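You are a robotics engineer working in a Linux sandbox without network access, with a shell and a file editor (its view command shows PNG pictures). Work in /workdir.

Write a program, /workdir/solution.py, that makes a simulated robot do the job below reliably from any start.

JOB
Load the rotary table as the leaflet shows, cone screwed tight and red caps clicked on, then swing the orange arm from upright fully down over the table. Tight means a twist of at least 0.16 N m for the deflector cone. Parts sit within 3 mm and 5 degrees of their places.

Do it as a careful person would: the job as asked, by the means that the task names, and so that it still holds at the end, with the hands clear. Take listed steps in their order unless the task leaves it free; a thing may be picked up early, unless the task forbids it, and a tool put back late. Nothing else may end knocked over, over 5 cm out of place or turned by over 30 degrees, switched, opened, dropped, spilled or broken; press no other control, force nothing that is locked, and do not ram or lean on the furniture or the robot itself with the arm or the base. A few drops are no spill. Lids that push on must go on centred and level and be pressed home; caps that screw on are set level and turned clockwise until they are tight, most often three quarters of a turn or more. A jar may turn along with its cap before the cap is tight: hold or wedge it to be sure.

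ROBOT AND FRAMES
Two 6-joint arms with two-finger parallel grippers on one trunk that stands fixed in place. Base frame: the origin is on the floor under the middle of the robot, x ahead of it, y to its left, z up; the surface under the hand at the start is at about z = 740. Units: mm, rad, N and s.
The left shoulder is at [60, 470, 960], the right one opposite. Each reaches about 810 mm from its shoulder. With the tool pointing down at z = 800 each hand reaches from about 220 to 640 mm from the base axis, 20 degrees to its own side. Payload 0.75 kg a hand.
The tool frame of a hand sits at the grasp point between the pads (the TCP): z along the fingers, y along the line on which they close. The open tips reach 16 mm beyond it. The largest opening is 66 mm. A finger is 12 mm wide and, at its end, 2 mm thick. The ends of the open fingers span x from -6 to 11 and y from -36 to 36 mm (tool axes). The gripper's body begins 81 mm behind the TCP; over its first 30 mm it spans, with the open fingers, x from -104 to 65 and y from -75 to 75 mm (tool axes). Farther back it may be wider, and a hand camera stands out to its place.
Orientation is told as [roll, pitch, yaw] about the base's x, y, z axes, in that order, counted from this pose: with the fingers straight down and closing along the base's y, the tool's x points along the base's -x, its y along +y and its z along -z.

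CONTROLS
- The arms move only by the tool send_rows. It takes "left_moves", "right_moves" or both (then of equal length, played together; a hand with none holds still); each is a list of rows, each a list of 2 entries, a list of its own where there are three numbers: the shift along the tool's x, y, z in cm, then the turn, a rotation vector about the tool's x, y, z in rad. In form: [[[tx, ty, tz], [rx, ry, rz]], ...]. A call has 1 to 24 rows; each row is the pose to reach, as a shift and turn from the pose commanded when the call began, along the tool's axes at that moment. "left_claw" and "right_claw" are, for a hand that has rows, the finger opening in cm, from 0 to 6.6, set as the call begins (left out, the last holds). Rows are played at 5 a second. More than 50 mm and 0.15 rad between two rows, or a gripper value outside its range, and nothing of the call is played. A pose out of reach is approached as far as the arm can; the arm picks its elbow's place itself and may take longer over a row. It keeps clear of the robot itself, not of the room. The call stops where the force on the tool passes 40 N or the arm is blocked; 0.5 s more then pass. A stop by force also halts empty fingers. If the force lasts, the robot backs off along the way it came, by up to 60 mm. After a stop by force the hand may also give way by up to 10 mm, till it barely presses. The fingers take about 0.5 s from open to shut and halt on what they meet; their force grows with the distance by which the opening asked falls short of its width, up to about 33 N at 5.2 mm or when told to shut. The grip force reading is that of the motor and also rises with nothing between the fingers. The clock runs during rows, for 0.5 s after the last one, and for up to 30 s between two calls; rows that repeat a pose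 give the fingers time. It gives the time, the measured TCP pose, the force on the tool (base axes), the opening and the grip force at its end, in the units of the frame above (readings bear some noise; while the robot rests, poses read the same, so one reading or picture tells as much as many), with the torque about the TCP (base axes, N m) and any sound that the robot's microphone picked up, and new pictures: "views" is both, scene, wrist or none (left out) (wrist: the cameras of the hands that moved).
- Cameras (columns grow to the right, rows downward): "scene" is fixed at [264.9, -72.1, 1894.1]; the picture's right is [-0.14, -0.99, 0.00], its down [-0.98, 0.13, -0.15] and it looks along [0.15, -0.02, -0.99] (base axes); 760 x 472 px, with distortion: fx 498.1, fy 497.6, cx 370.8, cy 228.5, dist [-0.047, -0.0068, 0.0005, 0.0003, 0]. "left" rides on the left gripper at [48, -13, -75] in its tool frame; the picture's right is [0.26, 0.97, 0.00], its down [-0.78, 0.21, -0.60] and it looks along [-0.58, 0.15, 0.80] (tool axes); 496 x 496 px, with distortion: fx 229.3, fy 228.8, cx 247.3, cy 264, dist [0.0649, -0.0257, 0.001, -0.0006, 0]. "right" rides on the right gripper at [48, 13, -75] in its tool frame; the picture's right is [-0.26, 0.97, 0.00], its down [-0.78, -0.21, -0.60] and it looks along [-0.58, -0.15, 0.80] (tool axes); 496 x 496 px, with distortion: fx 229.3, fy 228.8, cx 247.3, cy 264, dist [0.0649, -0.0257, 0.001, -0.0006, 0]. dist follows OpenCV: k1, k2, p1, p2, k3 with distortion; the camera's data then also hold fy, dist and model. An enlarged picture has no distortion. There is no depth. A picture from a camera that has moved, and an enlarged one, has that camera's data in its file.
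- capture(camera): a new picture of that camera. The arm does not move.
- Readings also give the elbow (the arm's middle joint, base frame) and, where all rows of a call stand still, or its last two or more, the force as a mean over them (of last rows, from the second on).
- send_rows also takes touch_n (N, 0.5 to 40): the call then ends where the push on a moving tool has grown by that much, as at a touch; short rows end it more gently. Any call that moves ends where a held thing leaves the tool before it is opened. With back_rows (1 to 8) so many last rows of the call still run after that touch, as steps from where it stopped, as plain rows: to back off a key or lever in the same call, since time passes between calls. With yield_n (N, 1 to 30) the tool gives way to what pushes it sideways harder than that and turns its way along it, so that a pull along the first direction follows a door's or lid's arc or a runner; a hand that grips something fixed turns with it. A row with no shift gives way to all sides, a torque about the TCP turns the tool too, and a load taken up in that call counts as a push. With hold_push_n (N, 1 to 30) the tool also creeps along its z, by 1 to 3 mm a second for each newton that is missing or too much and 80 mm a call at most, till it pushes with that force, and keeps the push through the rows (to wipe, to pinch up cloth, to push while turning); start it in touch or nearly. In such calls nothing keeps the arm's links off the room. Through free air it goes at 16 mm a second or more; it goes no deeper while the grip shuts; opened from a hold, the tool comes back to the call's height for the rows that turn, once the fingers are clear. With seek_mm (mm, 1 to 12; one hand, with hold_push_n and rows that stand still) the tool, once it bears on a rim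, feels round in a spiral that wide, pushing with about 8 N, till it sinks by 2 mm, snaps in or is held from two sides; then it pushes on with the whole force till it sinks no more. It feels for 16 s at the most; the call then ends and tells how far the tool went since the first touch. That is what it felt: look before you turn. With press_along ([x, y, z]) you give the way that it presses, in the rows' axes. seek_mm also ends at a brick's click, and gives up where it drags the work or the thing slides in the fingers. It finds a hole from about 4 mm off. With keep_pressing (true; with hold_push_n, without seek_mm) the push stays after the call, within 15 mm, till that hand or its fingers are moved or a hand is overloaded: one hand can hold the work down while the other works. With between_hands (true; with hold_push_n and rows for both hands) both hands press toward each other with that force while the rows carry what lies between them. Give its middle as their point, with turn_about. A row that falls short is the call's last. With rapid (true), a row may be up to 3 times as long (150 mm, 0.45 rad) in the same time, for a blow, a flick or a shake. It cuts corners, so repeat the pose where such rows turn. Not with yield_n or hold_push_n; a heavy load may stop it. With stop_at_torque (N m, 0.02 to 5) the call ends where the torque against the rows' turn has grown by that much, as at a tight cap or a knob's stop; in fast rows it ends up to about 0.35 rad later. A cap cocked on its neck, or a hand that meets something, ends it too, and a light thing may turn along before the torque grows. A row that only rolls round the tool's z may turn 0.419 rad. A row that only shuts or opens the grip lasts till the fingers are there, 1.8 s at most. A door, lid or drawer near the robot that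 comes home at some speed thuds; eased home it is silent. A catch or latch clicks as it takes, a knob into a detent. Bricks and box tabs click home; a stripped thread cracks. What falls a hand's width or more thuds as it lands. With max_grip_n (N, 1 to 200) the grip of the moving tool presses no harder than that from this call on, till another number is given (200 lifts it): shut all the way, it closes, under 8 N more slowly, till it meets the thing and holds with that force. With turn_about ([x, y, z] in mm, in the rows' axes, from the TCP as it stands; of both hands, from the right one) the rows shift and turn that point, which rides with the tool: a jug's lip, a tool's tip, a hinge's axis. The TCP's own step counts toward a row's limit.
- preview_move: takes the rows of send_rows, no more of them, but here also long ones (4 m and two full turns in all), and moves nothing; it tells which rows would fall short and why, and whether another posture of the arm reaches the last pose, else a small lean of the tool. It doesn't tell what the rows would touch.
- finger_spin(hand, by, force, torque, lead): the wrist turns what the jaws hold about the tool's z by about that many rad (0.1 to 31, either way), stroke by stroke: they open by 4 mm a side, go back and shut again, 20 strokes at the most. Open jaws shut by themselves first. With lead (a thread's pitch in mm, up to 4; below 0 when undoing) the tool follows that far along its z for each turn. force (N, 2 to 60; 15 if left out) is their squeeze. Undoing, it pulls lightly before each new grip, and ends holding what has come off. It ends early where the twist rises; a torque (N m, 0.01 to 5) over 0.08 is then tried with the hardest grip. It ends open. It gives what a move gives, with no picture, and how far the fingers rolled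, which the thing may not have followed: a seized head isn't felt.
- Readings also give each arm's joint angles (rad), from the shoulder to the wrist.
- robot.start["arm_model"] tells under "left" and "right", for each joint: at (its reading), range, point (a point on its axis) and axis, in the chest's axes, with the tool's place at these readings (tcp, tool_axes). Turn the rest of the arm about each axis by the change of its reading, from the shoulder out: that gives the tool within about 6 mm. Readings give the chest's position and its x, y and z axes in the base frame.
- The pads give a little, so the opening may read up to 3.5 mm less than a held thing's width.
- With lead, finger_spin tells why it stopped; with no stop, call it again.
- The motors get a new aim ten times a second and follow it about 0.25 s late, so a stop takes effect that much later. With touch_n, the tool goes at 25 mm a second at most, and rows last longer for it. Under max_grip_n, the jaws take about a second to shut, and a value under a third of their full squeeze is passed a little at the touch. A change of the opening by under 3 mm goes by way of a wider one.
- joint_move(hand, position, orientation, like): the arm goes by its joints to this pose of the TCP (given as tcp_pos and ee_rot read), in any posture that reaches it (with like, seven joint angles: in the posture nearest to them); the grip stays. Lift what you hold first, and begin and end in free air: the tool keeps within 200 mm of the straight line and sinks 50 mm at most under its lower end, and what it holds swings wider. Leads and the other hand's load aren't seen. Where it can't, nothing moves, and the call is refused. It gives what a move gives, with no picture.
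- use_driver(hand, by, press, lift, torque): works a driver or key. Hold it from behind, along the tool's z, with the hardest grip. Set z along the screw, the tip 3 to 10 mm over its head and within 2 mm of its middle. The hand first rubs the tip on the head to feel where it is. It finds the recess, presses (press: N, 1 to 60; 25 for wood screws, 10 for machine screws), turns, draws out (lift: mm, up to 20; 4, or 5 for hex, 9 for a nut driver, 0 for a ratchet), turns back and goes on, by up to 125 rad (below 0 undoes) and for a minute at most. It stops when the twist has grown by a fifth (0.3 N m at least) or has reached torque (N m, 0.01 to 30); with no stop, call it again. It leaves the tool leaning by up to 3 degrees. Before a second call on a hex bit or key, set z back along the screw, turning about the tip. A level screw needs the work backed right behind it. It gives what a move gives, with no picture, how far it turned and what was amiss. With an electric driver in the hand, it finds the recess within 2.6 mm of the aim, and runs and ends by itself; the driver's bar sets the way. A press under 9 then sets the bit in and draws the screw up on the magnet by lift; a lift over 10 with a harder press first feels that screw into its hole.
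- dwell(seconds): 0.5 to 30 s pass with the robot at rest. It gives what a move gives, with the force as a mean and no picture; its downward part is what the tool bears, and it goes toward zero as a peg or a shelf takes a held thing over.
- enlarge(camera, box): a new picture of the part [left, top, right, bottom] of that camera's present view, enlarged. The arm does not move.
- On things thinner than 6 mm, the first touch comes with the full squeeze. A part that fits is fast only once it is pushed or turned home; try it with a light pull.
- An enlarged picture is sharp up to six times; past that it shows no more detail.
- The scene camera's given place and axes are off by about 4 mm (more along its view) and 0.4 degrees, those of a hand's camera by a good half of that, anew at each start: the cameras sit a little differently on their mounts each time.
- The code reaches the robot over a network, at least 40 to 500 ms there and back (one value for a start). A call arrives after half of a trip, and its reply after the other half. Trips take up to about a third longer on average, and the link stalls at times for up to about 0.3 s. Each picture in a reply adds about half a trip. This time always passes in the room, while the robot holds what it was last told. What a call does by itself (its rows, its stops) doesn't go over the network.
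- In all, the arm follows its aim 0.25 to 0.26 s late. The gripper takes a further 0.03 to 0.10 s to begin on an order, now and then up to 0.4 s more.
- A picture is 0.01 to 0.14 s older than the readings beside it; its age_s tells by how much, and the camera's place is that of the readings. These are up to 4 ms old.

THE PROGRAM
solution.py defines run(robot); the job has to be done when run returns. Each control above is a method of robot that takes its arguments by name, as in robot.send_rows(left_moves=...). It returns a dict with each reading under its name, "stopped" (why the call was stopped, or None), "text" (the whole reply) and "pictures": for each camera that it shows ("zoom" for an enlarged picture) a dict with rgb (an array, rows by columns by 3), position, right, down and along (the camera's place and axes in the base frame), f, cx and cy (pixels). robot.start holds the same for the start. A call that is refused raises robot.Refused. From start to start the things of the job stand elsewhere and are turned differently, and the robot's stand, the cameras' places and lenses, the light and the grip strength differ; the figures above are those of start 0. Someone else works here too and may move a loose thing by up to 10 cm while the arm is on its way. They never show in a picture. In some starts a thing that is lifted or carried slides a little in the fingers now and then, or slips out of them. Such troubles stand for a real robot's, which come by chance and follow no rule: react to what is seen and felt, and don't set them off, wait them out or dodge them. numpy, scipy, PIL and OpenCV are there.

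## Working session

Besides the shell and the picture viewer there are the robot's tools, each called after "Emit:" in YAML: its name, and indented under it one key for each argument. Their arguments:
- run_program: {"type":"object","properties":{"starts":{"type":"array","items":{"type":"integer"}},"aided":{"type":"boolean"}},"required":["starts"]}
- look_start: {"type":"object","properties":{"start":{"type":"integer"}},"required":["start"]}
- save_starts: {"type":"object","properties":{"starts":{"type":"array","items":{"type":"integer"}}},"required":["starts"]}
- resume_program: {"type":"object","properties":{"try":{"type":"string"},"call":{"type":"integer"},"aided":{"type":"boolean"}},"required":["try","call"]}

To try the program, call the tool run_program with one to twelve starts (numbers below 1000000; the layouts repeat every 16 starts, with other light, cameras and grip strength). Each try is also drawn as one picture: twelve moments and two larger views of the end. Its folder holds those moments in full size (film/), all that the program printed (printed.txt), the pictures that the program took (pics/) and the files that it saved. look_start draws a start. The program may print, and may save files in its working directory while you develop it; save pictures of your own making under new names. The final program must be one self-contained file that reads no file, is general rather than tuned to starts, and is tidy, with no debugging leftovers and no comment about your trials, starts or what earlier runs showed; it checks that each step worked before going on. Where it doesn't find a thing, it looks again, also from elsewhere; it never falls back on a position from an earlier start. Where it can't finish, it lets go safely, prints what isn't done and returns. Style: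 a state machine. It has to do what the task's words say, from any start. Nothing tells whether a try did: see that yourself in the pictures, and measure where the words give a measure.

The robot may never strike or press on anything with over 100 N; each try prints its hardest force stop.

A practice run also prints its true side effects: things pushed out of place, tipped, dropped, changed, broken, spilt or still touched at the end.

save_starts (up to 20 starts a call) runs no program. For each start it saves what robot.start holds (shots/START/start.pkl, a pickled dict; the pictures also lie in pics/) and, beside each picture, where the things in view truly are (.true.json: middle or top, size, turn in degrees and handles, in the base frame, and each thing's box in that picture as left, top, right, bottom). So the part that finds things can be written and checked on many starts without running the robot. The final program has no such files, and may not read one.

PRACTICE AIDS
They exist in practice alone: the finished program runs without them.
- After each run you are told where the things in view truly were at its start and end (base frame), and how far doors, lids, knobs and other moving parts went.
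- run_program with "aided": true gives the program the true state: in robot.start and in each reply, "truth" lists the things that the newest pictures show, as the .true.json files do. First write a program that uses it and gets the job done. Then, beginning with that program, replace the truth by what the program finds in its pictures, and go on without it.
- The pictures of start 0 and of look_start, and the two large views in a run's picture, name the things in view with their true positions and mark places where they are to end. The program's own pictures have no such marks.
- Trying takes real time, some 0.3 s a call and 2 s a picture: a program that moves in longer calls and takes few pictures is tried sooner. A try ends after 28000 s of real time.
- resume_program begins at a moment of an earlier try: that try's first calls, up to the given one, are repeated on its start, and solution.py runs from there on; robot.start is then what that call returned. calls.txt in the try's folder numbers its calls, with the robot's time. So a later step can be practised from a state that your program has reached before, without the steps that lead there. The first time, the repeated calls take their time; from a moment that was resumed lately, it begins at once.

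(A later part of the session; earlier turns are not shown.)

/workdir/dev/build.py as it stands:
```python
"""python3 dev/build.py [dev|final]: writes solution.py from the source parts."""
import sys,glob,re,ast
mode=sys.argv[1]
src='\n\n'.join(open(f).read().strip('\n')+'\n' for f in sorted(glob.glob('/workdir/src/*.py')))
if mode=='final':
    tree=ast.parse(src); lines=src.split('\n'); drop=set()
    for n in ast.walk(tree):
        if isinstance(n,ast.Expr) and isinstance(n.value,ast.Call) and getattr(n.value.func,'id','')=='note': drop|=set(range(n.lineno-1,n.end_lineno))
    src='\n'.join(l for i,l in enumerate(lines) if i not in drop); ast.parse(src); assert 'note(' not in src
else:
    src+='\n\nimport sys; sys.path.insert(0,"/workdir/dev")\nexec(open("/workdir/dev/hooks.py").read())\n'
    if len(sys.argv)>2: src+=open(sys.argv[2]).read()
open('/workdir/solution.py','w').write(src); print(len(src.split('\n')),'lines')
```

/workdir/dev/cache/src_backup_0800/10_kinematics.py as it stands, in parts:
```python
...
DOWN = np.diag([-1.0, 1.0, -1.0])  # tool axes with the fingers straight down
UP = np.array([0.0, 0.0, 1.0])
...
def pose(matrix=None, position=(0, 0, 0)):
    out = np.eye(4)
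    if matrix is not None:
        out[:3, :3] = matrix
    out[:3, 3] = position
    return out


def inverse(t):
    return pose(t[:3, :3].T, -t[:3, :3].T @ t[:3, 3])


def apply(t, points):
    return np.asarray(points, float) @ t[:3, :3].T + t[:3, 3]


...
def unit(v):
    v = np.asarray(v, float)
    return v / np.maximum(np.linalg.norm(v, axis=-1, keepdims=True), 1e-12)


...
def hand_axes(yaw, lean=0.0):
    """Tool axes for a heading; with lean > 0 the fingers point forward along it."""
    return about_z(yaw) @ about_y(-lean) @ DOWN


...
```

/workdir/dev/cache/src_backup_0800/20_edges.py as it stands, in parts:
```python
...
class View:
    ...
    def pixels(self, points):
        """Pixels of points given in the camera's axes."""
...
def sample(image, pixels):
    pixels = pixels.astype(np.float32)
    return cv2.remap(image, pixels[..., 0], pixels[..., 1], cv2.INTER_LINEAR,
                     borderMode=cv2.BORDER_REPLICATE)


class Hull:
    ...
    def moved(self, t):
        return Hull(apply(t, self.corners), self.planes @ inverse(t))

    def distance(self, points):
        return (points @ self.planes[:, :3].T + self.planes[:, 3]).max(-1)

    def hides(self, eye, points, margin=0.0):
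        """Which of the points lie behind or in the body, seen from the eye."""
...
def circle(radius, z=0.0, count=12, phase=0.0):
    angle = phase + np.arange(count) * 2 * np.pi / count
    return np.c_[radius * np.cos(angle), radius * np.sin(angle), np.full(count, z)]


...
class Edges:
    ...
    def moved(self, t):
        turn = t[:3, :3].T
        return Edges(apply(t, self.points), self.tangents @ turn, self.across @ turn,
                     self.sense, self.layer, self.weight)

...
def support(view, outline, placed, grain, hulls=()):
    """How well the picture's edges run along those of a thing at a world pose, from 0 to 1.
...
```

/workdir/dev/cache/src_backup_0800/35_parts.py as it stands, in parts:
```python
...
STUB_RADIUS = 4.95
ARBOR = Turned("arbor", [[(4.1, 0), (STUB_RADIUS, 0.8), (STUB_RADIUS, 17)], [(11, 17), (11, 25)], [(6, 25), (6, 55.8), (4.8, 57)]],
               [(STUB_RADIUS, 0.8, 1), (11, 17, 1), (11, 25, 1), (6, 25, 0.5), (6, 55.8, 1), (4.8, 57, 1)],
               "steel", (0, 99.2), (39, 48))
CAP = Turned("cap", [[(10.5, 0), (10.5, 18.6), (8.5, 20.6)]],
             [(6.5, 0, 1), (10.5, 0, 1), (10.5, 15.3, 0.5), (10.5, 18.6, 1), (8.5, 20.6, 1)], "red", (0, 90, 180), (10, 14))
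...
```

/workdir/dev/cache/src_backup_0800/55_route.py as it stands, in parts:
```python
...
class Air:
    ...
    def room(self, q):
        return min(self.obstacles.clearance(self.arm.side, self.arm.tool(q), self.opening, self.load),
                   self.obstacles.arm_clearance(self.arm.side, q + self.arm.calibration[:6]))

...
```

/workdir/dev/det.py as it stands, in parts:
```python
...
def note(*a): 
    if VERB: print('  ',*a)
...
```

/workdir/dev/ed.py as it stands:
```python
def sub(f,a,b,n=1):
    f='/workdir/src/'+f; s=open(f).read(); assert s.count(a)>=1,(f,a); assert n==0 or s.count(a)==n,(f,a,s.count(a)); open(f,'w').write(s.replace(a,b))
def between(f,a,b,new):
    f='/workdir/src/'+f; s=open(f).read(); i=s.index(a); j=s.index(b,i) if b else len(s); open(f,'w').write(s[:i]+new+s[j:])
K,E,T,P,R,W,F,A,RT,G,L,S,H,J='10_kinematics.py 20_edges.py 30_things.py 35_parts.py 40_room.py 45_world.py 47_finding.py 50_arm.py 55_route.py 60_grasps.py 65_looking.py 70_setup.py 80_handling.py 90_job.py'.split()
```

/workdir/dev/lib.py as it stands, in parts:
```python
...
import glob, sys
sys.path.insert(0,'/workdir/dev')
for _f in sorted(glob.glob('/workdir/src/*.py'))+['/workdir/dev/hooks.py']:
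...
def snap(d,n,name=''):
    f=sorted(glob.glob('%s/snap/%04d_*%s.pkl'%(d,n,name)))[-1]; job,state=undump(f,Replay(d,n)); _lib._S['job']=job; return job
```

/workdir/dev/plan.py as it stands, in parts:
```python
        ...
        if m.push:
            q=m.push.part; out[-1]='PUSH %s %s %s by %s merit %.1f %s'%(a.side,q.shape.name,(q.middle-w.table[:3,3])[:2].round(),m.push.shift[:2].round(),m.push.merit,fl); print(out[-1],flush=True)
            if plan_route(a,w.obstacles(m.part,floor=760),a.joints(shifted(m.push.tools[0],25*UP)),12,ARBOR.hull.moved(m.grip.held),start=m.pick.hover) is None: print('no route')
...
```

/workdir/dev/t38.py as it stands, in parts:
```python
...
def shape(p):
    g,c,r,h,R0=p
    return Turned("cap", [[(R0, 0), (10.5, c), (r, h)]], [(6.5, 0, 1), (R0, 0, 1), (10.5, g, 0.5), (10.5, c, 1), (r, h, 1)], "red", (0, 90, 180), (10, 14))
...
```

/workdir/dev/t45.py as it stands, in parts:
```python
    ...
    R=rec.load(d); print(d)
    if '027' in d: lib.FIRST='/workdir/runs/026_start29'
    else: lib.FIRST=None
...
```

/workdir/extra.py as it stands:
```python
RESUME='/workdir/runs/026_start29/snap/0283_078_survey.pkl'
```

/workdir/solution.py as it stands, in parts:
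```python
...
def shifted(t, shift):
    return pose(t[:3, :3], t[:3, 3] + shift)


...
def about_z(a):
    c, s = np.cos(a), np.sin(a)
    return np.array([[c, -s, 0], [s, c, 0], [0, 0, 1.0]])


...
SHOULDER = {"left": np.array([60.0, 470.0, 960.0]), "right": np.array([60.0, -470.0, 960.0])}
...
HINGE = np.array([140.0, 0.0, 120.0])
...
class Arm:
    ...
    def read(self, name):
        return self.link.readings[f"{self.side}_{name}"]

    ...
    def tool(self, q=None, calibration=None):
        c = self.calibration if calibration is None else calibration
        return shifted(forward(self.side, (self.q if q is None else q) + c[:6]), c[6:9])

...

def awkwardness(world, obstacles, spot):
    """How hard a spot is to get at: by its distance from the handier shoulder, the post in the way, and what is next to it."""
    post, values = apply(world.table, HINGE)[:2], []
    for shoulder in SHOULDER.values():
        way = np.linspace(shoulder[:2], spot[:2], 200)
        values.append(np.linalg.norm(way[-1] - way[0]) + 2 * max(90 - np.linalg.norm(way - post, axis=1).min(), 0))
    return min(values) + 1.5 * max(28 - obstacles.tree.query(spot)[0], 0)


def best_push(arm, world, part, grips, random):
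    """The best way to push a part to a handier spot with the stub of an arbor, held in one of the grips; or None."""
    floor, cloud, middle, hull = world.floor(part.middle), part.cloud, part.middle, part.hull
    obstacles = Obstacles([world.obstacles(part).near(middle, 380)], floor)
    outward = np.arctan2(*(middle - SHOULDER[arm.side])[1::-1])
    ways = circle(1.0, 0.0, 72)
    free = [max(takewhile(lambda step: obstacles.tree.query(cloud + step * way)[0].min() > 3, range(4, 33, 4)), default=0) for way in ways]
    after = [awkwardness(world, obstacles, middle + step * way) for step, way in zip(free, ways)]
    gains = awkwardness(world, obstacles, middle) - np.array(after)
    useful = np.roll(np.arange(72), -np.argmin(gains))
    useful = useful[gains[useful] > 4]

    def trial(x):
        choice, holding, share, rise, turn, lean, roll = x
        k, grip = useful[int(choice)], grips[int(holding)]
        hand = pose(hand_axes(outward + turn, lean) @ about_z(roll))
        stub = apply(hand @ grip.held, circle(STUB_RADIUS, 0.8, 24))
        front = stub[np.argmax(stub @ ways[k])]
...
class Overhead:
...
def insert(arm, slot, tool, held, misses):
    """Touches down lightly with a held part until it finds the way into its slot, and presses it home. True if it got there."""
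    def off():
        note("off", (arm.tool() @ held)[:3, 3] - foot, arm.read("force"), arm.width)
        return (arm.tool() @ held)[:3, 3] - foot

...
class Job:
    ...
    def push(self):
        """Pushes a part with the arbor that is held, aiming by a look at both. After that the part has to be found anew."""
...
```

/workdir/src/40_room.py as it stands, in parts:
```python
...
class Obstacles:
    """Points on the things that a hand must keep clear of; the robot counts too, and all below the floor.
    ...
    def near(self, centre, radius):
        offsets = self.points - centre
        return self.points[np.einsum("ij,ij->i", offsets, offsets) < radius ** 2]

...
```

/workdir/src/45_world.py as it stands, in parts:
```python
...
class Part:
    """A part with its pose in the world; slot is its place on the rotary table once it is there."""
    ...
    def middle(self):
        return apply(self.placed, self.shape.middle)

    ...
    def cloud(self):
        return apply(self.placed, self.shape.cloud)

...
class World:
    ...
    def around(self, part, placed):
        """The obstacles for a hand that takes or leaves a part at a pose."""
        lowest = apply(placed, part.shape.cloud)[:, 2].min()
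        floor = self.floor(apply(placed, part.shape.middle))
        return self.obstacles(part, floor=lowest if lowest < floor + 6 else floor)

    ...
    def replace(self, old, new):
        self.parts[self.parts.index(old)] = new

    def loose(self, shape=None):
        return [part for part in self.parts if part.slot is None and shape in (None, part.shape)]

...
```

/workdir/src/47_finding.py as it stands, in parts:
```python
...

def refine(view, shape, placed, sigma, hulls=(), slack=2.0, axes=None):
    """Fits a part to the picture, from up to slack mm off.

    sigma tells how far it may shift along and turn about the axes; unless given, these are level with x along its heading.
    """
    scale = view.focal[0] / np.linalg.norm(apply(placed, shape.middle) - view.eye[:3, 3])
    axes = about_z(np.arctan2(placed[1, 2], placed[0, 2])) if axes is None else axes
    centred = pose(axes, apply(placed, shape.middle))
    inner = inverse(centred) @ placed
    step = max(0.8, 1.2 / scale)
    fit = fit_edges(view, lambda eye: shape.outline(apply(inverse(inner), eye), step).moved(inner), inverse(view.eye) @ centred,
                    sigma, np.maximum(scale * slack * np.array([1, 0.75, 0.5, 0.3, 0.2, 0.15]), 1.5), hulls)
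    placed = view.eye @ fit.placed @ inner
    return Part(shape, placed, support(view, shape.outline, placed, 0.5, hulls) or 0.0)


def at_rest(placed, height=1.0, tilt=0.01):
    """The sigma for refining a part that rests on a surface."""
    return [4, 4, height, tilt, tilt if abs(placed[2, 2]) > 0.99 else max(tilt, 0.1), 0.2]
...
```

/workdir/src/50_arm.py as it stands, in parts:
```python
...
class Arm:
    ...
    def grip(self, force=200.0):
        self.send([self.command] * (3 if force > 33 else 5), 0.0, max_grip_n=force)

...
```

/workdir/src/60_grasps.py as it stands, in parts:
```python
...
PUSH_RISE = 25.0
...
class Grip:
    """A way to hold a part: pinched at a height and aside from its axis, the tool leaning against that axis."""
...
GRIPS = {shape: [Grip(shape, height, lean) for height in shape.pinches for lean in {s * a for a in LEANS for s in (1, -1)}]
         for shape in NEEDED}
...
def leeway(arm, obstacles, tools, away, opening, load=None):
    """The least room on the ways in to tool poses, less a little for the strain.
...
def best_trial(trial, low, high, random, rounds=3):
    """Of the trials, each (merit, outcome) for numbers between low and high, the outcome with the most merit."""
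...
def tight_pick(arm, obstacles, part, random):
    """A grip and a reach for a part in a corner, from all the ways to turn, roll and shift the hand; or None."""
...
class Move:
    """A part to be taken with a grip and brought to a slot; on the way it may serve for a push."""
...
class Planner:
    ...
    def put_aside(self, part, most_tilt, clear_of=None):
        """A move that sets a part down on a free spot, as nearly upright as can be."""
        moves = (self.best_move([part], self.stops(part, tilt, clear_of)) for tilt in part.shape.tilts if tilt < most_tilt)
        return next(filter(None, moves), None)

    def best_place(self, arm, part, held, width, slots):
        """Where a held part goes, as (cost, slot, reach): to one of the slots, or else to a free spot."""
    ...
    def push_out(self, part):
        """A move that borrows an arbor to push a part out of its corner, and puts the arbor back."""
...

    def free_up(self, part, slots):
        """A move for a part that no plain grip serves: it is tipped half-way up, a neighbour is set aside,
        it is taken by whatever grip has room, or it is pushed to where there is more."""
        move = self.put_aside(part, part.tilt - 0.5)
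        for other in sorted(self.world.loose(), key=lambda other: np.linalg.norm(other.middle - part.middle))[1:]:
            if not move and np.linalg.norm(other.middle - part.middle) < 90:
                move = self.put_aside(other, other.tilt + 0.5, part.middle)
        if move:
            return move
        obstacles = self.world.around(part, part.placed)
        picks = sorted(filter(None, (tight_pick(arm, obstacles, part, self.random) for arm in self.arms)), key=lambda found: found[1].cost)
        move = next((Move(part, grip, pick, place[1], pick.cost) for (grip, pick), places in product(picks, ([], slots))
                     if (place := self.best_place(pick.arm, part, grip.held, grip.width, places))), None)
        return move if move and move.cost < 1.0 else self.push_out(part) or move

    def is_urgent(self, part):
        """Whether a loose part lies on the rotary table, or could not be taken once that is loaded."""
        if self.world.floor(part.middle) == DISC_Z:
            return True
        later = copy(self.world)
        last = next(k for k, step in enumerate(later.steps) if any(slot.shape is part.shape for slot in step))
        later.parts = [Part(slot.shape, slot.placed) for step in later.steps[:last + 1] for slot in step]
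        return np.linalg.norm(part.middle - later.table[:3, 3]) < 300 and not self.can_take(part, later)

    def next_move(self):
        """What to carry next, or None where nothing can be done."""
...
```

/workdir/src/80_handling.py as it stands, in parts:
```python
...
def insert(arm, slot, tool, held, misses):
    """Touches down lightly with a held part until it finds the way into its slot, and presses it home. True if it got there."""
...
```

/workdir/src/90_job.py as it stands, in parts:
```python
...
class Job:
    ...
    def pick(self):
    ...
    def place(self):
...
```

```bash
cd /workdir; grep -A8 '^\[184 ' runs/027_start29/log.txt | cut -c1-220; ls runs/027_start29/ov | grep -E '^018[4-6]'; python3 -c "
import cv2,glob,numpy as np
f=sorted(glob.glob('runs/027_start29/ov/018[4-6]*')); cv2.imwrite('/tmp/a.jpg',np.hstack([cv2.imread(x) for x in f]))"
```

```text
[184 1207]   locate cap score 0.54 at [  9.7 230.4 -38.4] moved [-0.34  0.44 -0.75] turn 0.4 tilt 0.4 zoom 5.0
[184 1207] CHOOSE 
[184 1207]   cpu 19
[184 1207] APPROACH left cap at [102. 413. -38.] tilt 0 -> STOP[ 10. 170. -48.] cost 2.1 room 8.6 lean 0.30
[186 1230]   locate cap score 0.00 at [107.9 406.2 -37.8] moved [ 6.02 -7.23 -0.04] turn 0.2 tilt 0.3 zoom 5.0
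[186 1230]   askew cap score 0.01 at [105.6 403.4 -37.5] moved [  3.72 -10.05   0.21] turn 14.2 tilt 14.2 zoom 5.0
[186 1230] !! approach: the cap is not where it was seen
[186 1230] SURVEY 
[197 1235]   there cap [368.47 244.86 750.22] 0.59 True
[197 1235]   there cap [661.32 156.64 750.23] 0.51 True
[197 1235]   there cap [313.02 -70.02 750.93] 0.62 True
[197 1235]   there small gear [ 307.3  -335.78  748.03] 0.46 True
0184_locate.jpg
0186_askew.jpg
0186_locate.jpg
```

View /tmp/a.jpg

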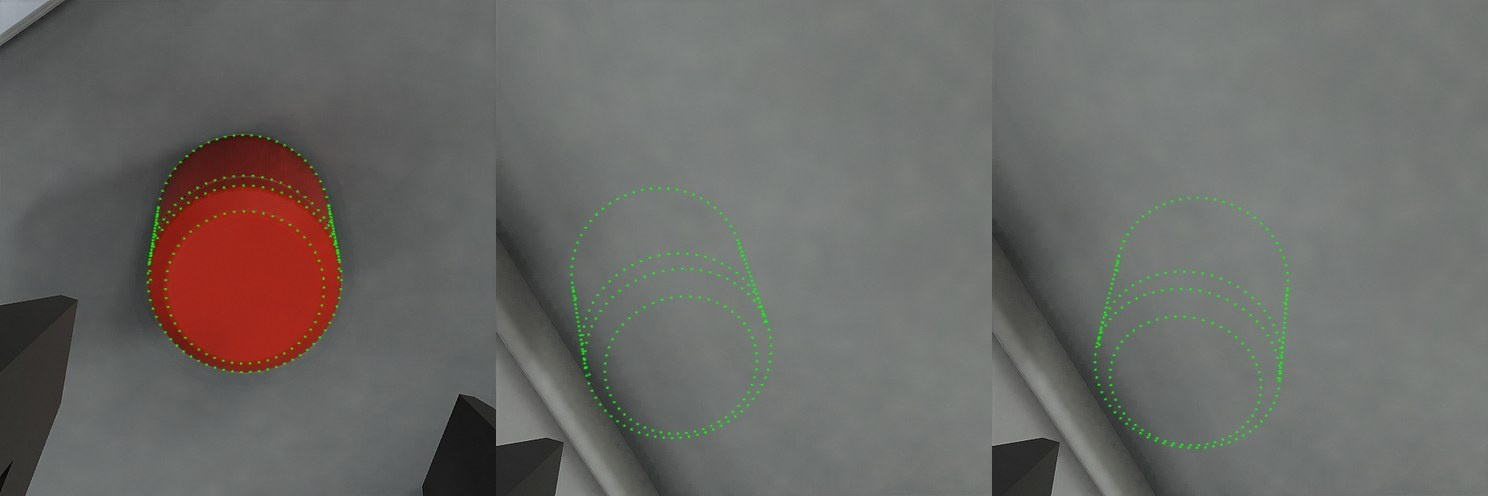

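```bash
cd /workdir/dev; export OMP_NUM_THREADS=1 OPENBLAS_NUM_THREADS=1
cat > /tmp/e1.py <<'EOF'
import sys; sys.path.insert(0,'/workdir/dev')
from ed import *
sub(F,'''def refine(view, shape, placed, sigma''','''def is_reversed(view, placed, hulls):
    """Whether a cap is the other way round than at this pose, going by the dark mouth in the end that faces the camera."""
    facing = unit(apply(inverse(placed), view.eye[:3, 3]) - CAP.middle)[2]
    reds = []
    for radius in (3.5, 8.0):
        points = apply(inverse(view.eye) @ placed, circle(radius, CAP.height * (facing > 0), 24))
        for hull in hulls:
            points = points[~hull.hides(np.zeros(3), points)]
        if len(points) < 12 or abs(facing) < 0.3:
            return False
        reds.append(np.median(sample(view.rgb, view.pixels(points)[None])[..., 0]))
    return reds[0] < 0.7 * reds[1] if facing > 0 else reds[0] > 0.9 * reds[1]


def refine(view, shape, placed, sigma''')
sub(F,'''    placed = view.eye @ fit.placed @ inner
    return Part(shape, placed, support(view, shape.outline, placed, 0.5, hulls) or 0.0)
''','''    placed = view.eye @ fit.placed @ inner
    score = support(view, shape.outline, placed, 0.5, hulls) or 0.0
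    if shape is CAP and is_reversed(view, placed, hulls):
        placed = placed @ pose(DOWN, CAP.height * UP)
    return Part(shape, placed, score)
''')
between(G,'    def free_up(','    def is_urgent','''    def free_up(self, part, slots):
        """A move for a part that no plain grip serves: it is tipped half-way up, or taken by whatever grip has room.
        Where there is little, a neighbour is set aside, or the part is pushed to where there is more."""
        if move := self.put_aside(part, part.tilt - 0.5):
            return move
        obstacles = self.world.around(part, part.placed)
        picks = sorted(filter(None, (tight_pick(arm, obstacles, part, self.random) for arm in self.arms)), key=lambda found: found[1].cost)
        move = next((Move(part, grip, pick, place[1], pick.cost) for (grip, pick), places in product(picks, ([], slots))
                     if (place := self.best_place(pick.arm, part, grip.held, grip.width, places))), None)
        for other in sorted(self.world.loose(), key=lambda other: np.linalg.norm(other.middle - part.middle))[1:]:
            if not (move and move.cost < -3.5) and np.linalg.norm(other.middle - part.middle) < 90:
                if aside := self.put_aside(other, other.tilt + 0.5, part.middle):
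                    return aside
        return move if move and move.cost < 1.0 else self.push_out(part) or move

''')
EOF
python3 /tmp/e1.py
cat > t46.py <<'EOF'
from lib import *
import lib,time
lib.FIRST='/workdir/runs/026_start29'
d='/workdir/runs/027_start29'
job=snap(d,367,'choose'); w=job.world; T=w.table
cap=min(w.loose(CAP),key=lambda p:np.linalg.norm(p.middle-T[:3,3]-[-149,89,-38]))
cap.placed=cap.placed@pose(DOWN,CAP.height*UP)
for p in w.loose(CAP):
    if p is not cap: p.slot=None; w.parts.remove(p)
for k in range(4):
    t=time.time(); m=job.planner.next_move()
    print('%.0fs'%(time.time()-t),m.arm.side,np.degrees(m.part.tilt).round(),'->',m.slot.guide is not None,(m.slot.placed[:3,3]-T[:3,3]).round(),np.degrees(np.arccos(m.slot.placed[2,2])).round(),m.cost,np.arctan2(*(-m.grip.held[[0,2],2])),m.grip in GRIPS[CAP],m.pick.room)
    if m.slot.guide: break
    w.replace(m.part,Part(CAP,m.slot.placed,.3))
EOF
timeout 500 python3 t46.py; head -3 ../runs/027_start29/calls.txt; tail -1 ../runs/027_start29/calls.txt; tail -1 ../runs/027_start29/log.txt
```

```text
25s right 178.0 -> False [  -3. -237.  -34.] 90.0 22.546228597104488 -2.35 True 8.103718407504402
3s right 90.0 -> True [ -0. -78.  42.] 0.0 5.718636157210201 1.2 True 21.132978950942288
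1 1.9 s joint_move
2 3.9 s joint_move
3 4.2 s capture
1157 2538.8 s send_rows
[874 2539] real time 2407
```

```bash
cd /workdir; echo "LIMIT=2700" > extra.py; python3 dev/build.py dev extra.py; rm -f STOP
```

```text
2781 lines
```

Emit:
run_program:
  starts: [25]

```text
start 25: the program ran to its end; ended at 1157 s after 620 calls; force stops 0; side effects: none; picture: runs/028_start25/film.png
truly, at the start (base frame, mm): arbor middle [446.0, 174.0, 768.0], turned 111.0 degrees; large gear middle [313.0, -161.0, 748.0], turned 28.0 degrees; arbor middle [291.0, 43.0, 768.0], turned 106.0 degrees; small gear middle [385.0, -486.0, 752.0], turned -102.0 degrees; arbor middle [381.0, 286.0, 768.0], turned -106.0 degrees; large gear middle [612.0, -271.0, 748.0], turned 144.0 degrees; arbor middle [309.0, 243.0, 768.0], turned 164.0 degrees; small gear middle [563.0, -512.0, 748.0], turned 0.0 degrees; arbor middle [486.0, 20.0, 768.0], turned 32.0 degrees; large gear middle [365.0, -317.0, 752.0], turned -27.0 degrees; arbor middle [308.0, 132.0, 768.0], turned -41.0 degrees; small gear middle [504.0, -603.0, 748.0], turned 40.0 degrees; mask cap middle [489.0, 199.0, 754.0], turned 20.0 degrees; mask cap middle [296.0, -1.0, 750.0], turned -87.0 degrees; mask cap middle [605.0, -57.0, 750.0], turned -159.0 degrees; mask cap middle [655.0, -51.0, 750.0], turned 115.0 degrees
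truly, at the end (base frame, mm): arbor middle [522.0, -159.0, 817.0], turned 7.0 degrees; large gear middle [454.0, -198.0, 822.0], turned 68.0 degrees; small gear middle [455.0, -42.0, 822.0], turned 96.0 degrees; large gear middle [523.0, -81.0, 822.0], turned 157.0 degrees; arbor middle [387.0, -159.0, 817.0], turned -1.0 degrees; small gear middle [522.0, -159.0, 822.0], turned 31.0 degrees; large gear middle [387.0, -81.0, 822.0], turned -112.0 degrees; small gear middle [387.0, -159.0, 822.0], turned 98.0 degrees; mask cap middle [523.0, -81.0, 841.0], turned -29.0 degrees; mask cap middle [455.0, -198.0, 841.0], turned -117.0 degrees; mask cap middle [387.0, -159.0, 841.0], turned -178.0 degrees; mask cap middle [693.0, -11.0, 750.0], turned 84.0 degrees; mask cap middle [455.0, -42.0, 841.0], turned -156.0 degrees; mask cap middle [387.0, -81.0, 841.0], turned -83.0 degrees; deflector cone middle [455.0, -120.0, 817.0], turned -113.0 degrees
choose: none of the parts that are due can be found and taken
choose: none of the parts that are due can be found and taken
choose: none of the parts that are due can be found and taken
Not done: 1 of 6 cap not in place; orange arm not swung down
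```

```bash
cd /workdir; grep -E 'APPROACH|!!|SURVEY|SWEEP|HUNT|VERIFY|INSPECT|missing|fixture|push|cpu|real' runs/028_start25/log.txt | sed 's/  */ /g' | cut -c1-190 | head -130
```

```text
[5 4] fixture leaflet 0.52 (array([303.8 , 189.58, -47.74]), np.float64(0.7099225689932208))
[5 4] fixture blue tray 0.58 (array([ -37.39, -288.12, -47.96]), np.float64(1.898913013493533))
[6 4] fixture rack 0.55 (array([-73.68, 250.75, -48.27]), np.float64(-0.20465760448446876))
[7 4] fixture steel tray 0.44 (array([ 79.35, 272.31, -47.84]), np.float64(-0.40973415093844956))
[18 4] cpu 29
[18 4] missing [] low [('arbor', 0.26, [-72.0, 406.0, -19.0]), ('arbor', 0.31, [-8.0, 294.0, -20.0]), ('arbor', 0.31, [-144.0, 364.0, -19.0])]
[44 106] cpu 13
[44 106] VERIFY 
[46 110] cpu 154
[46 110] APPROACH right arbor at [-163. 164. -20.] tilt 0 -> STOP[-163. 165. -48.] cost -12.4 room 24.6 lean 1.00 PUSH cap [151. 63. -38.] by [-21. 12. 0.]
[71 171] push [-1.23 1.34 -0.46] 1.0 5.46 [-20.64 11.92 0. ]
[94 202] SURVEY 
[112 213] cpu 6
[112 213] missing [] low [('arbor', 0.29, [-162.0, 163.0, -21.0]), ('arbor', 0.29, [-73.0, 406.0, -22.0]), ('arbor', 0.31, [-8.0, 294.0, -20.0])]
[112 213] cpu 110
[112 213] APPROACH left arbor at [-73. 406. -22.] tilt 0 -> STOP[-73. 406. -50.] cost -6.3 room 31.3 lean -0.20 PUSH cap [201. 68. -38.] by [16. 27. 0.]
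[121 261] push [ 0.34 -1.84 -0.23] 1.0 -19.64 [15.56 26.96 0. ]
[121 261] push [ 0.34 -1.84 -0.23] 0.7 -18.87 [15.56 26.96 0. ]
[121 261] push [ 0.34 -1.84 -0.23] 0.4 -18.11 [15.56 26.96 0. ]
[121 261] push [ 0.34 -1.84 -0.23] 0.0 7.0 [15.56 26.96 0. ]
[133 282] SURVEY 
[144 286] cpu 4
[144 286] missing [] low [('arbor', 0.29, [-162.0, 163.0, -21.0]), ('arbor', 0.29, [-74.0, 406.0, -21.0]), ('arbor', 0.31, [-8.0, 294.0, -20.0])]
[144 286] cpu 30
[144 286] APPROACH left cap at [131. 74. -38.] tilt 0 -> STOP[-150. 30. -48.] cost -2.6 room 4.1 lean 0.89 TIGHT
[159 344] cpu 69
[159 344] APPROACH left arbor at [-145. 253. -20.] tilt 0 -> STOP[-145. 253. -48.] cost -5.6 room 28.5 lean 0.20 PUSH cap [222. 87. -38.] by [14. 24. 0.]
[168 389] push [ 0.2 0.6 -0.71] 1.0 5.55 [14.03 24.3 0. ]
[182 412] SURVEY 
[193 415] cpu 4
[193 415] missing [] low [('arbor', 0.29, [-162.0, 163.0, -21.0]), ('arbor', 0.29, [-145.0, 254.0, -20.0]), ('arbor', 0.29, [-74.0, 406.0, -21.0])]
[193 415] cpu 53
[193 415] APPROACH right cone at [-171. -317. -31.] tilt 0 -> slot[ 0. 0. 15.] cost 1.5 room 21.8 lean -0.00
[258 577] APPROACH right arbor at [-162. 163. -21.] tilt 0 -> slot[ -0. -78. 1.] cost 0.4 room 23.7 lean -0.00
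[276 603] APPROACH left arbor at [ 32. 140. -19.] tilt 0 -> slot[ 0. 78. 1.] cost 2.4 room 12.5 lean 0.55
[299 638] APPROACH left arbor at [-145. 254. -20.] tilt 0 -> slot[-67. 39. 1.] cost 2.9 room 17.7 lean 0.55
[318 670] APPROACH left arbor at [-74. 406. -21.] tilt 0 -> slot[68. 39. 1.] cost 4.0 room 28.4 lean 0.85
[357 716] APPROACH left arbor at [-144. 364. -19.] tilt 0 -> slot[-68. -39. 1.] cost 4.1 room 29.8 lean 0.70
[374 748] APPROACH right arbor at [ -8. 294. -20.] tilt 0 -> slot[ 67. -39. 1.] cost 9.0 room 21.2 lean 0.85
[393 786] INSPECT 
[395 791] APPROACH right large gear at [-142. -40. -40.] tilt 0 -> slot[ -0. -78. 26.] cost 0.3 room 13.0 lean -0.00
[412 820] APPROACH right small gear at [ 46. -483. -40.] tilt 0 -> slot[-68. -39. 26.] cost 0.5 room 21.8 lean -0.00
[430 850] APPROACH right large gear at [ 156. -152. -40.] tilt 0 -> slot[68. 39. 26.] cost 0.9 room 15.3 lean 0.30
[447 882] APPROACH right small gear at [ 106. -393. -40.] tilt 0 -> slot[ 67. -39. 26.] cost 2.1 room 15.6 lean 0.30
[465 913] APPROACH right small gear at [ -72. -365. -36.] tilt 0 -> slot[ 0. 78. 26.] cost 1.7 room 15.6 lean 0.30
[484 948] APPROACH right large gear at [ -91. -196. -36.] tilt 0 -> slot[-67. 39. 26.] cost 7.1 room 3.5 lean -0.00
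[501 978] INSPECT 
[503 982] APPROACH right cap at [-159. 120. -38.] tilt 0 -> slot[ -0. -78. 42.] cost 0.8 room 15.6 lean -0.00
[519 1010] APPROACH right cap at [-148. 28. -37.] tilt 0 -> slot[-68. -39. 42.] cost 1.4 room 9.8 lean -0.00
[537 1036] APPROACH left cap at [219. 399. -38.] tilt 0 -> slot[ 0. 78. 42.] cost 4.1 room 29.2 lean 0.55
[560 1074] APPROACH left cap at [-29. 408. -38.] tilt 0 -> slot[-67. 39. 42.] cost 4.6 room 26.8 lean 0.55
[581 1110] APPROACH left cap at [ 36. 319. -34.] tilt 0 -> slot[68. 39. 42.] cost 10.8 room 4.5 lean 0.70
[599 1137] !! choose: none of the parts that are due can be found and taken
[599 1137] SURVEY 
[610 1145] missing [] low [('cap', 0.52, [239.0, 108.0, -38.0])]
[610 1145] !! choose: none of the parts that are due can be found and taken
[610 1145] SURVEY 
[620 1145] cpu 4
[620 1145] missing [] low [('cap', 0.52, [239.0, 108.0, -38.0])]
[620 1145] !! choose: none of the parts that are due can be found and taken
[620 1145] cpu 6
[620 1145] !! Not done: 1 of 6 cap not in place; orange arm not swung down
[620 1145] real time 1464
```

View /workdir/runs/028_start25/film.png

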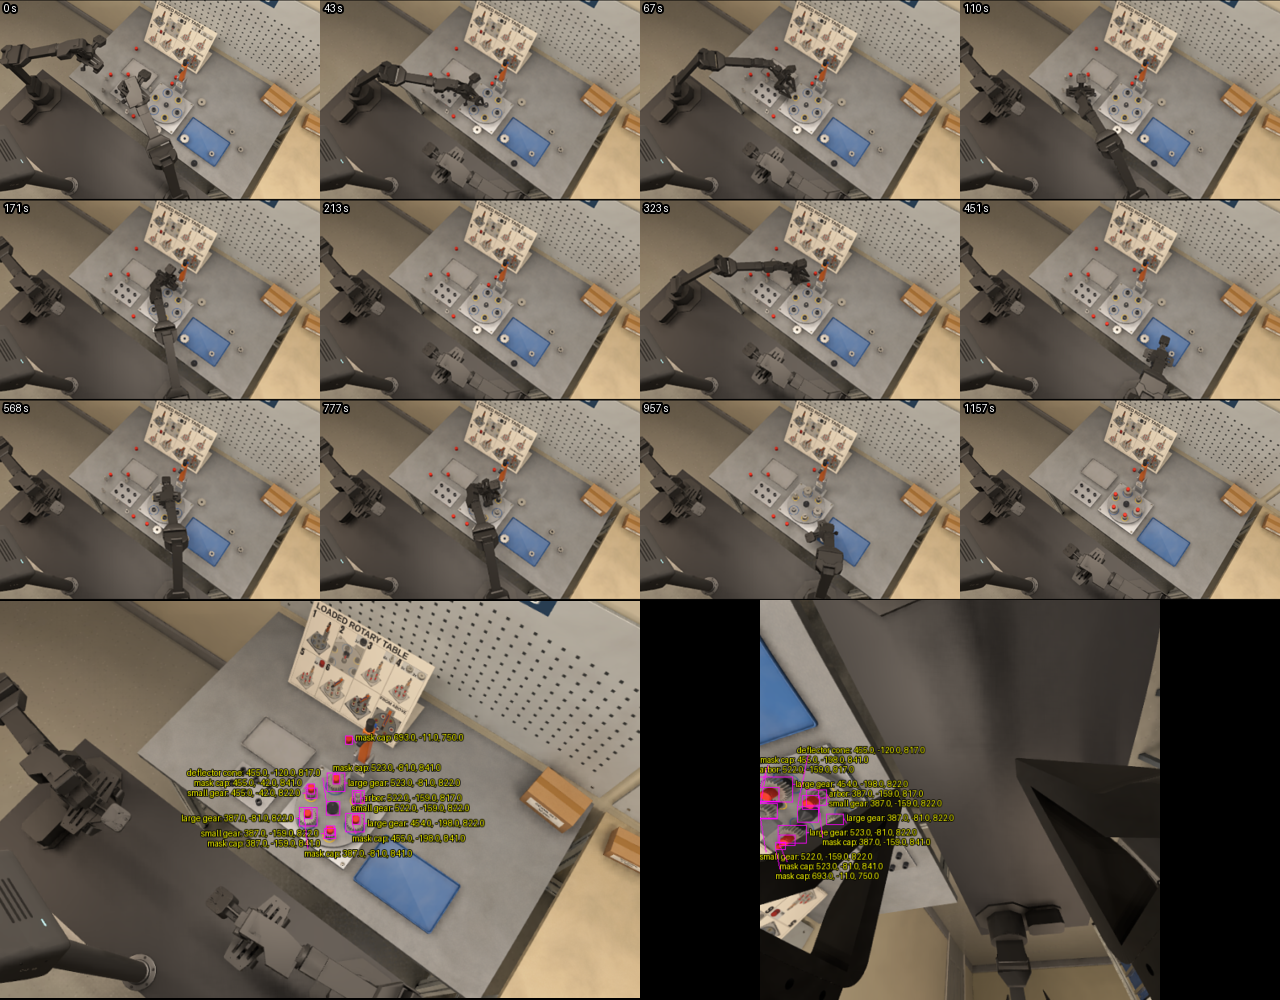

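```bash
cd /workdir/dev; export OMP_NUM_THREADS=1 OPENBLAS_NUM_THREADS=1
cp -r ../src cache/src_backup_1135
cat > /tmp/e1.py <<'EOF'
import sys; sys.path.insert(0,'/workdir/dev')
from ed import *
between(G,'def awkwardness(','def best_push','''def awkwardness(world, obstacles, spot):
    """How hard a spot is to get at: by its distance from the shoulders, the post in the way, and what is next to it."""
    post = apply(world.table, HINGE)[:2]
    ways = np.array([np.linspace(shoulder[:2], spot[:2], 200) for shoulder in SHOULDER.values()])
    lengths = np.linalg.norm(ways[:, -1] - ways[:, 0], axis=1)
    detours = 2 * np.maximum(90 - np.linalg.norm(ways - post, axis=2).min(1), 0)
    return (lengths + detours).min() + 0.3 * lengths.sum() + 1.5 * max(26 - obstacles.tree.query(spot)[0], 0)


''')
between(G,'    free = [max(takewhile(','    useful = np.roll','''    free = [takewhile(lambda step, way=way: obstacles.tree.query(cloud + step * way)[0].min() > 3, range(4, 33, 4)) for way in ways]
    here = awkwardness(world, obstacles, middle)
    gains, free = np.array([max(((here - awkwardness(world, obstacles, middle + step * way), step) for step in steps), default=(0, 0))
                            for steps, way in zip(free, ways)]).T
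''')
sub(H,'''    def off():
        note("off", (arm.tool() @ held)[:3, 3] - foot, arm.read("force"), arm.width)
''','''    def off():
        note("off", (arm.tool() @ held)[:3, 3] - foot, arm.read("force"), arm.width)
''')
EOF
python3 /tmp/e1.py
cat > t47.py <<'EOF'
"""offline: layout 9 from the real run's world, pushes with outward drift"""
from lib import *
import lib,time
lib.FIRST=None
job=snap('/workdir/runs/028_start25',46,'choose'); w=job.world; T=w.table; P=job.planner; drift=float(sys.argv[1])
for k in range(12):
    t=time.time(); m=P.next_move()
    if m is None or m.slot.guide: print('done',m and m.part.shape.name,[(p.middle-T[:3,3]).round() for p in w.loose(CAP)]); break
    if m.push:
        q=m.push.part; out=unit((q.middle-SHOULDER[m.arm.side])*[1,1,0]); s=m.push.shift; side=np.sign(np.cross(s,out)[2])
        real=about_z(side*drift)@s*np.cos(drift)
        print('%.0fs PUSH'%(time.time()-t),m.arm.side,(q.middle-T[:3,3]).round(),s.round(),'merit %.1f'%m.push.merit,'real',real.round(),flush=True)
        w.replace(q,Part(q.shape,shifted(q.placed,real),.3))
    else:
        print('%.0fs'%(time.time()-t),m.arm.side,m.part.shape.name,(m.part.middle-T[:3,3]).round(),'->',(m.slot.placed[:3,3]-T[:3,3]).round(),m.cost,m.pick.room,flush=True)
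        w.replace(m.part,Part(m.part.shape,m.slot.placed,.3))
EOF
nohup sh -c 'python3 -u t47.py 0.2; python3 -u plan.py 0' > /tmp/t47.txt 2>&1 &
cd ..; python3 dev/build.py final; python3 -m pyflakes solution.py 2>&1 | head; python3 - <<'EOF'
import ast,collections,re
s=open('/workdir/solution.py').read(); t=ast.parse(s)
names=[n.name for n in t.body if isinstance(n,(ast.FunctionDef,ast.ClassDef))]+[x.id for n in t.body if isinstance(n,ast.Assign) for tt in n.targets for x in ast.walk(tt) if isinstance(x,ast.Name)]
print('dups',[k for k,v in collections.Counter(names).items() if v>1])
meths=[m.name for n in t.body if isinstance(n,ast.ClassDef) for m in n.body if isinstance(m,ast.FunctionDef)]
imps=[a.asname or a.name for n in t.body if isinstance(n,(ast.Import,ast.ImportFrom)) for a in n.names]
print('unused',[k for k in names+meths+imps if len(re.findall(r'\b'+k+r'\b',s))<2])
print('long',sum(len(l)>140 for l in s.split('\n')), max(map(len,s.split('\n'))))
EOF
```

```text
2759 lines
python3.13: No module named pyflakes
dups []
unused []
long 1 143
```

Emit:
run_program:
  starts: [45]

```text
start 45: the program ran to its end; ended at 1055 s after 574 calls; force stops 0; side effects: none; picture: runs/029_start45/film.png
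truly, at the start (base frame, mm): arbor middle [530.0, 200.0, 772.0], turned -14.0 degrees; large gear middle [610.0, -359.0, 748.0], turned 84.0 degrees; arbor middle [287.0, -74.0, 768.0], turned -133.0 degrees; small gear middle [402.0, -378.0, 752.0], turned -68.0 degrees; arbor middle [357.0, -255.0, 768.0], turned 129.0 degrees; large gear middle [671.0, -198.0, 748.0], turned 143.0 degrees; arbor middle [446.0, 20.0, 768.0], turned 143.0 degrees; small gear middle [299.0, -335.0, 748.0], turned -47.0 degrees; arbor middle [331.0, -68.0, 768.0], turned -14.0 degrees; large gear middle [637.0, -512.0, 748.0], turned 83.0 degrees; arbor middle [435.0, 258.0, 768.0], turned -97.0 degrees; small gear middle [397.0, -606.0, 748.0], turned 32.0 degrees; mask cap middle [565.0, 150.0, 754.0], turned -142.0 degrees; mask cap middle [460.0, 205.0, 750.0], turned 73.0 degrees; mask cap middle [581.0, 33.0, 750.0], turned -153.0 degrees; mask cap middle [652.0, 158.0, 750.0], turned 114.0 degrees
truly, at the end (base frame, mm): arbor middle [523.0, -159.0, 817.0], turned -75.0 degrees; large gear middle [454.0, -198.0, 822.0], turned 113.0 degrees; arbor middle [455.0, -198.0, 817.0], turned -162.0 degrees; small gear middle [522.0, -159.0, 822.0], turned 60.0 degrees; arbor middle [388.0, -159.0, 817.0], turned 146.0 degrees; large gear middle [387.0, -81.0, 822.0], turned 38.0 degrees; arbor middle [522.0, -81.0, 817.0], turned 100.0 degrees; small gear middle [455.0, -41.0, 822.0], turned 174.0 degrees; arbor middle [388.0, -81.0, 817.0], turned 33.0 degrees; large gear middle [522.0, -81.0, 822.0], turned 113.0 degrees; arbor middle [455.0, -42.0, 817.0], turned 20.0 degrees; small gear middle [388.0, -159.0, 822.0], turned 102.0 degrees; mask cap middle [455.0, -42.0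, 841.0], turned -171.0 degrees; mask cap middle [523.0, -159.0, 841.0], turned 5.0 degrees; mask cap middle [455.0, -198.0, 841.0], turned -166.0 degrees; mask cap middle [388.0, -81.0, 841.0], turned 99.0 degrees
pick: stopped in row 7 (right hand): the held thing left the tool; the commanded pose is now the measured one
pick: stopped in row 7 (right hand): the held thing left the tool; the commanded pose is now the measured one
The table is loaded and the orange arm is down.
```

```bash
cd /workdir; cp solution.py dev/cache/final_1131.py; cat /tmp/t47.txt | cut -c1-400
```

```text
181s PUSH left [151.  63. -38.] [-20.   2.   0.] merit 12.7 real [-19.  -2.   0.]
162s PUSH left [131.  60. -38.] [-4.  1.  0.] merit 6.1 real [-4. -0.  0.]
247s PUSH right [201.  68. -38.] [ 4. 16.  0.] merit 2.9 real [ 7. 14.  0.]
134s PUSH left [208.  82. -38.] [-13.  -9.   0.] merit 7.2 real [-11. -11.   0.]
142s PUSH left [197.  71. -38.] [11. 29.  0.] merit 6.2 real [16. 26.  0.]
```

View /workdir/runs/029_start45/film.png

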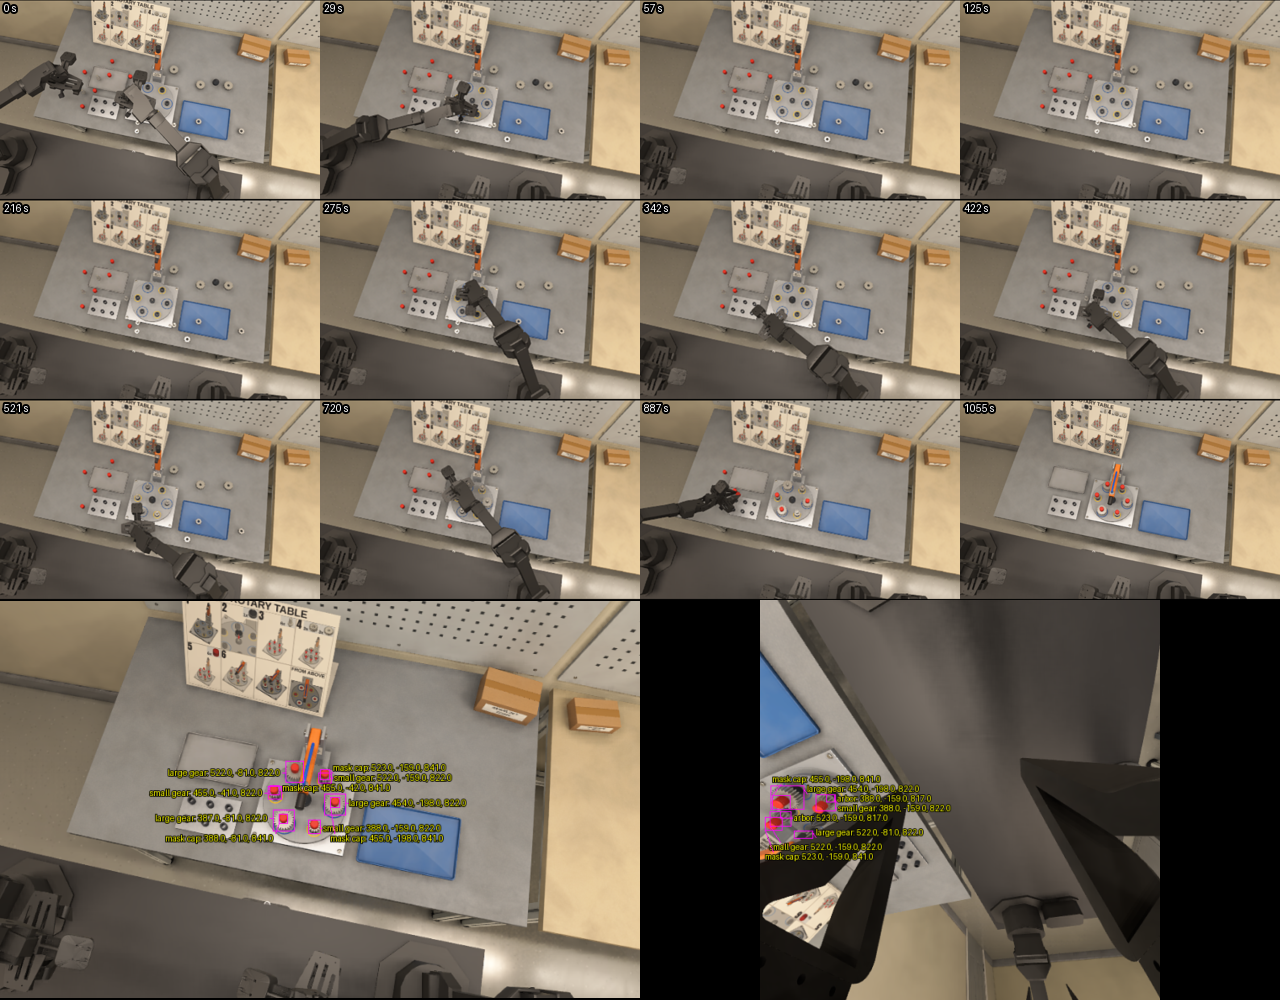

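```bash
cd /workdir/dev; export OMP_NUM_THREADS=1 OPENBLAS_NUM_THREADS=1; pkill -f t47.py; pkill -f plan.py; sleep 1; pkill -f plan.py
cat > t48.py <<'EOF'
from lib import *
import lib,time
job=snap('/workdir/runs/028_start25',193,'choose'); w=job.world; T=w.table; P=job.planner
arm=next(a for a in P.arms if a.side==sys.argv[1]); part=max(w.loose(CAP),key=lambda p:p.middle[0]-p.middle[1])
print(arm.calibration.round(3),T[:3,3])
rnd=np.random.default_rng(1)
def test(xy,deg,length=12):
    part.placed=pose(None,T[:3,3]+[*xy,-48]); floor,middle,hull=740,part.middle,part.hull
    obstacles=Obstacles([w.obstacles(part).near(middle,380)],floor); outward=np.arctan2(*(middle-SHOULDER[arm.side])[1::-1]); way=about_z(np.radians(deg))[:,0]
    def trial(x):
        gl,rise,turn,lean,roll=x; grip=Grip(ARBOR,52.0,gl)
        hand=pose(hand_axes(outward+turn,lean)@about_z(roll))
        stub=apply(hand@grip.held,circle(STUB_RADIUS,0.8,24)); front=stub[np.argmax(stub@way)]
        touch=shifted(hand,(middle-front-part.shape.radius*way)*[1,1,0]+(floor+rise-stub[:,2].min())*UP)
        tools=[shifted(touch,-4*way),shifted(touch,length*way)]
        room=leeway(arm,obstacles,tools,PUSH_RISE*UP,grip.width,ARBOR.hull.moved(grip.held)); stick=touch@grip.held
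        cg=hull.distance(apply(stick,ARBOR.cloud[ARBOR.cloud[:,2]>16])).min()
        room=min(room,8)+6*min(cg-0.5,0)-60*max(stick[:3,2]@way,0)-max(front[2]-stub[:,2].min()+rise-12,0)
        return room,(round(room,1),np.round(x,2))
    return [best_trial(trial,[-1.3,3,-1.3,0,-np.pi],[1.3,9,1.3,1.25,np.pi],rnd,1) for _ in range(3)]
for spec in sys.argv[2:]:
    x,y,*degs=map(int,spec.split(','))
    for deg in degs:
        t=time.time(); r=test((x,y),deg); print((x,y),deg,'%.0fs'%(time.time()-t),[float(a[0]) for a in r],max(r,key=lambda a:a[0])[1],flush=True)
EOF
(timeout 280 python3 -u t48.py left 201,68,65,75,85,185,195,205,215,225 185,60,90,170,180,190,200 > /tmp/l.txt &
timeout 280 python3 -u t48.py right 201,68,60,75,90,105,120,135,150 185,60,75,90,105,120,135 > /tmp/r.txt; wait); cat /tmp/l.txt /tmp/r.txt
```

```text
[-0.02  0.    0.    0.06 -0.03 -0.02 -1.14  0.68 -0.84  1.68  0.92 -1.58 -0.    0.01 -0.  ] [ 456.21 -116.86  788.  ]
(201, 68) 65 59s [8.0, 6.9, 8.0] [-0.28  7.64 -0.05  0.97 -1.48]
(201, 68) 75 32s [-6.1, -26.8, -7.1] [ 0.27  8.85 -0.11  1.    1.55]
(201, 68) 85 25s [-38.7, -38.6, -39.1] [ 0.62  7.82 -0.15  1.04  1.42]
(201, 68) 185 23s [-48.1, -48.4, -50.2] [ 0.66  8.84  0.19  1.11 -1.22]
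(201, 68) 195 22s [-38.2, -36.8, -36.6] [-0.48  8.37  0.04  1.    1.75]
(201, 68) 205 31s [-3.8, -5.8, -4.6] [-0.28  8.74  0.08  0.99  1.45]
(201, 68) 215 35s [8.0, 8.0, 8.0] [ 0.11  7.18 -0.12  1.04 -1.56]
(201, 68) 225 32s [8.0, 8.0, 8.0] [ 0.02  3.09 -0.15  0.99  0.76]
[ 0.   -0.   -0.   -0.01  0.01 -0.05  2.83  4.78 -1.38  0.69  2.39 -0.58 -0.   -0.   -0.  ] [ 456.21 -116.86  788.  ]
(201, 68) 60 52s [3.1, 4.9, 4.6] [ 0.26  7.82 -0.57  0.71 -1.56]
(201, 68) 75 39s [2.9, -15.4, 3.8] [ 0.28  8.73 -0.72  0.95 -0.21]
(201, 68) 90 55s [0.2, -16.1, 0.1] [-0.36  7.18 -0.74  0.78 -0.24]
(201, 68) 105 42s [-15.6, -12.6, -11.8] [ 0.51  8.99 -0.71  1.02 -0.05]
(201, 68) 120 32s [-15.6, -16.0, -18.4] [-0.53  4.16  0.55  0.99 -1.37]
(201, 68) 135 38s [-23.2, -23.4, -35.5] [0.34 6.72 0.56 1.12 1.57]
```

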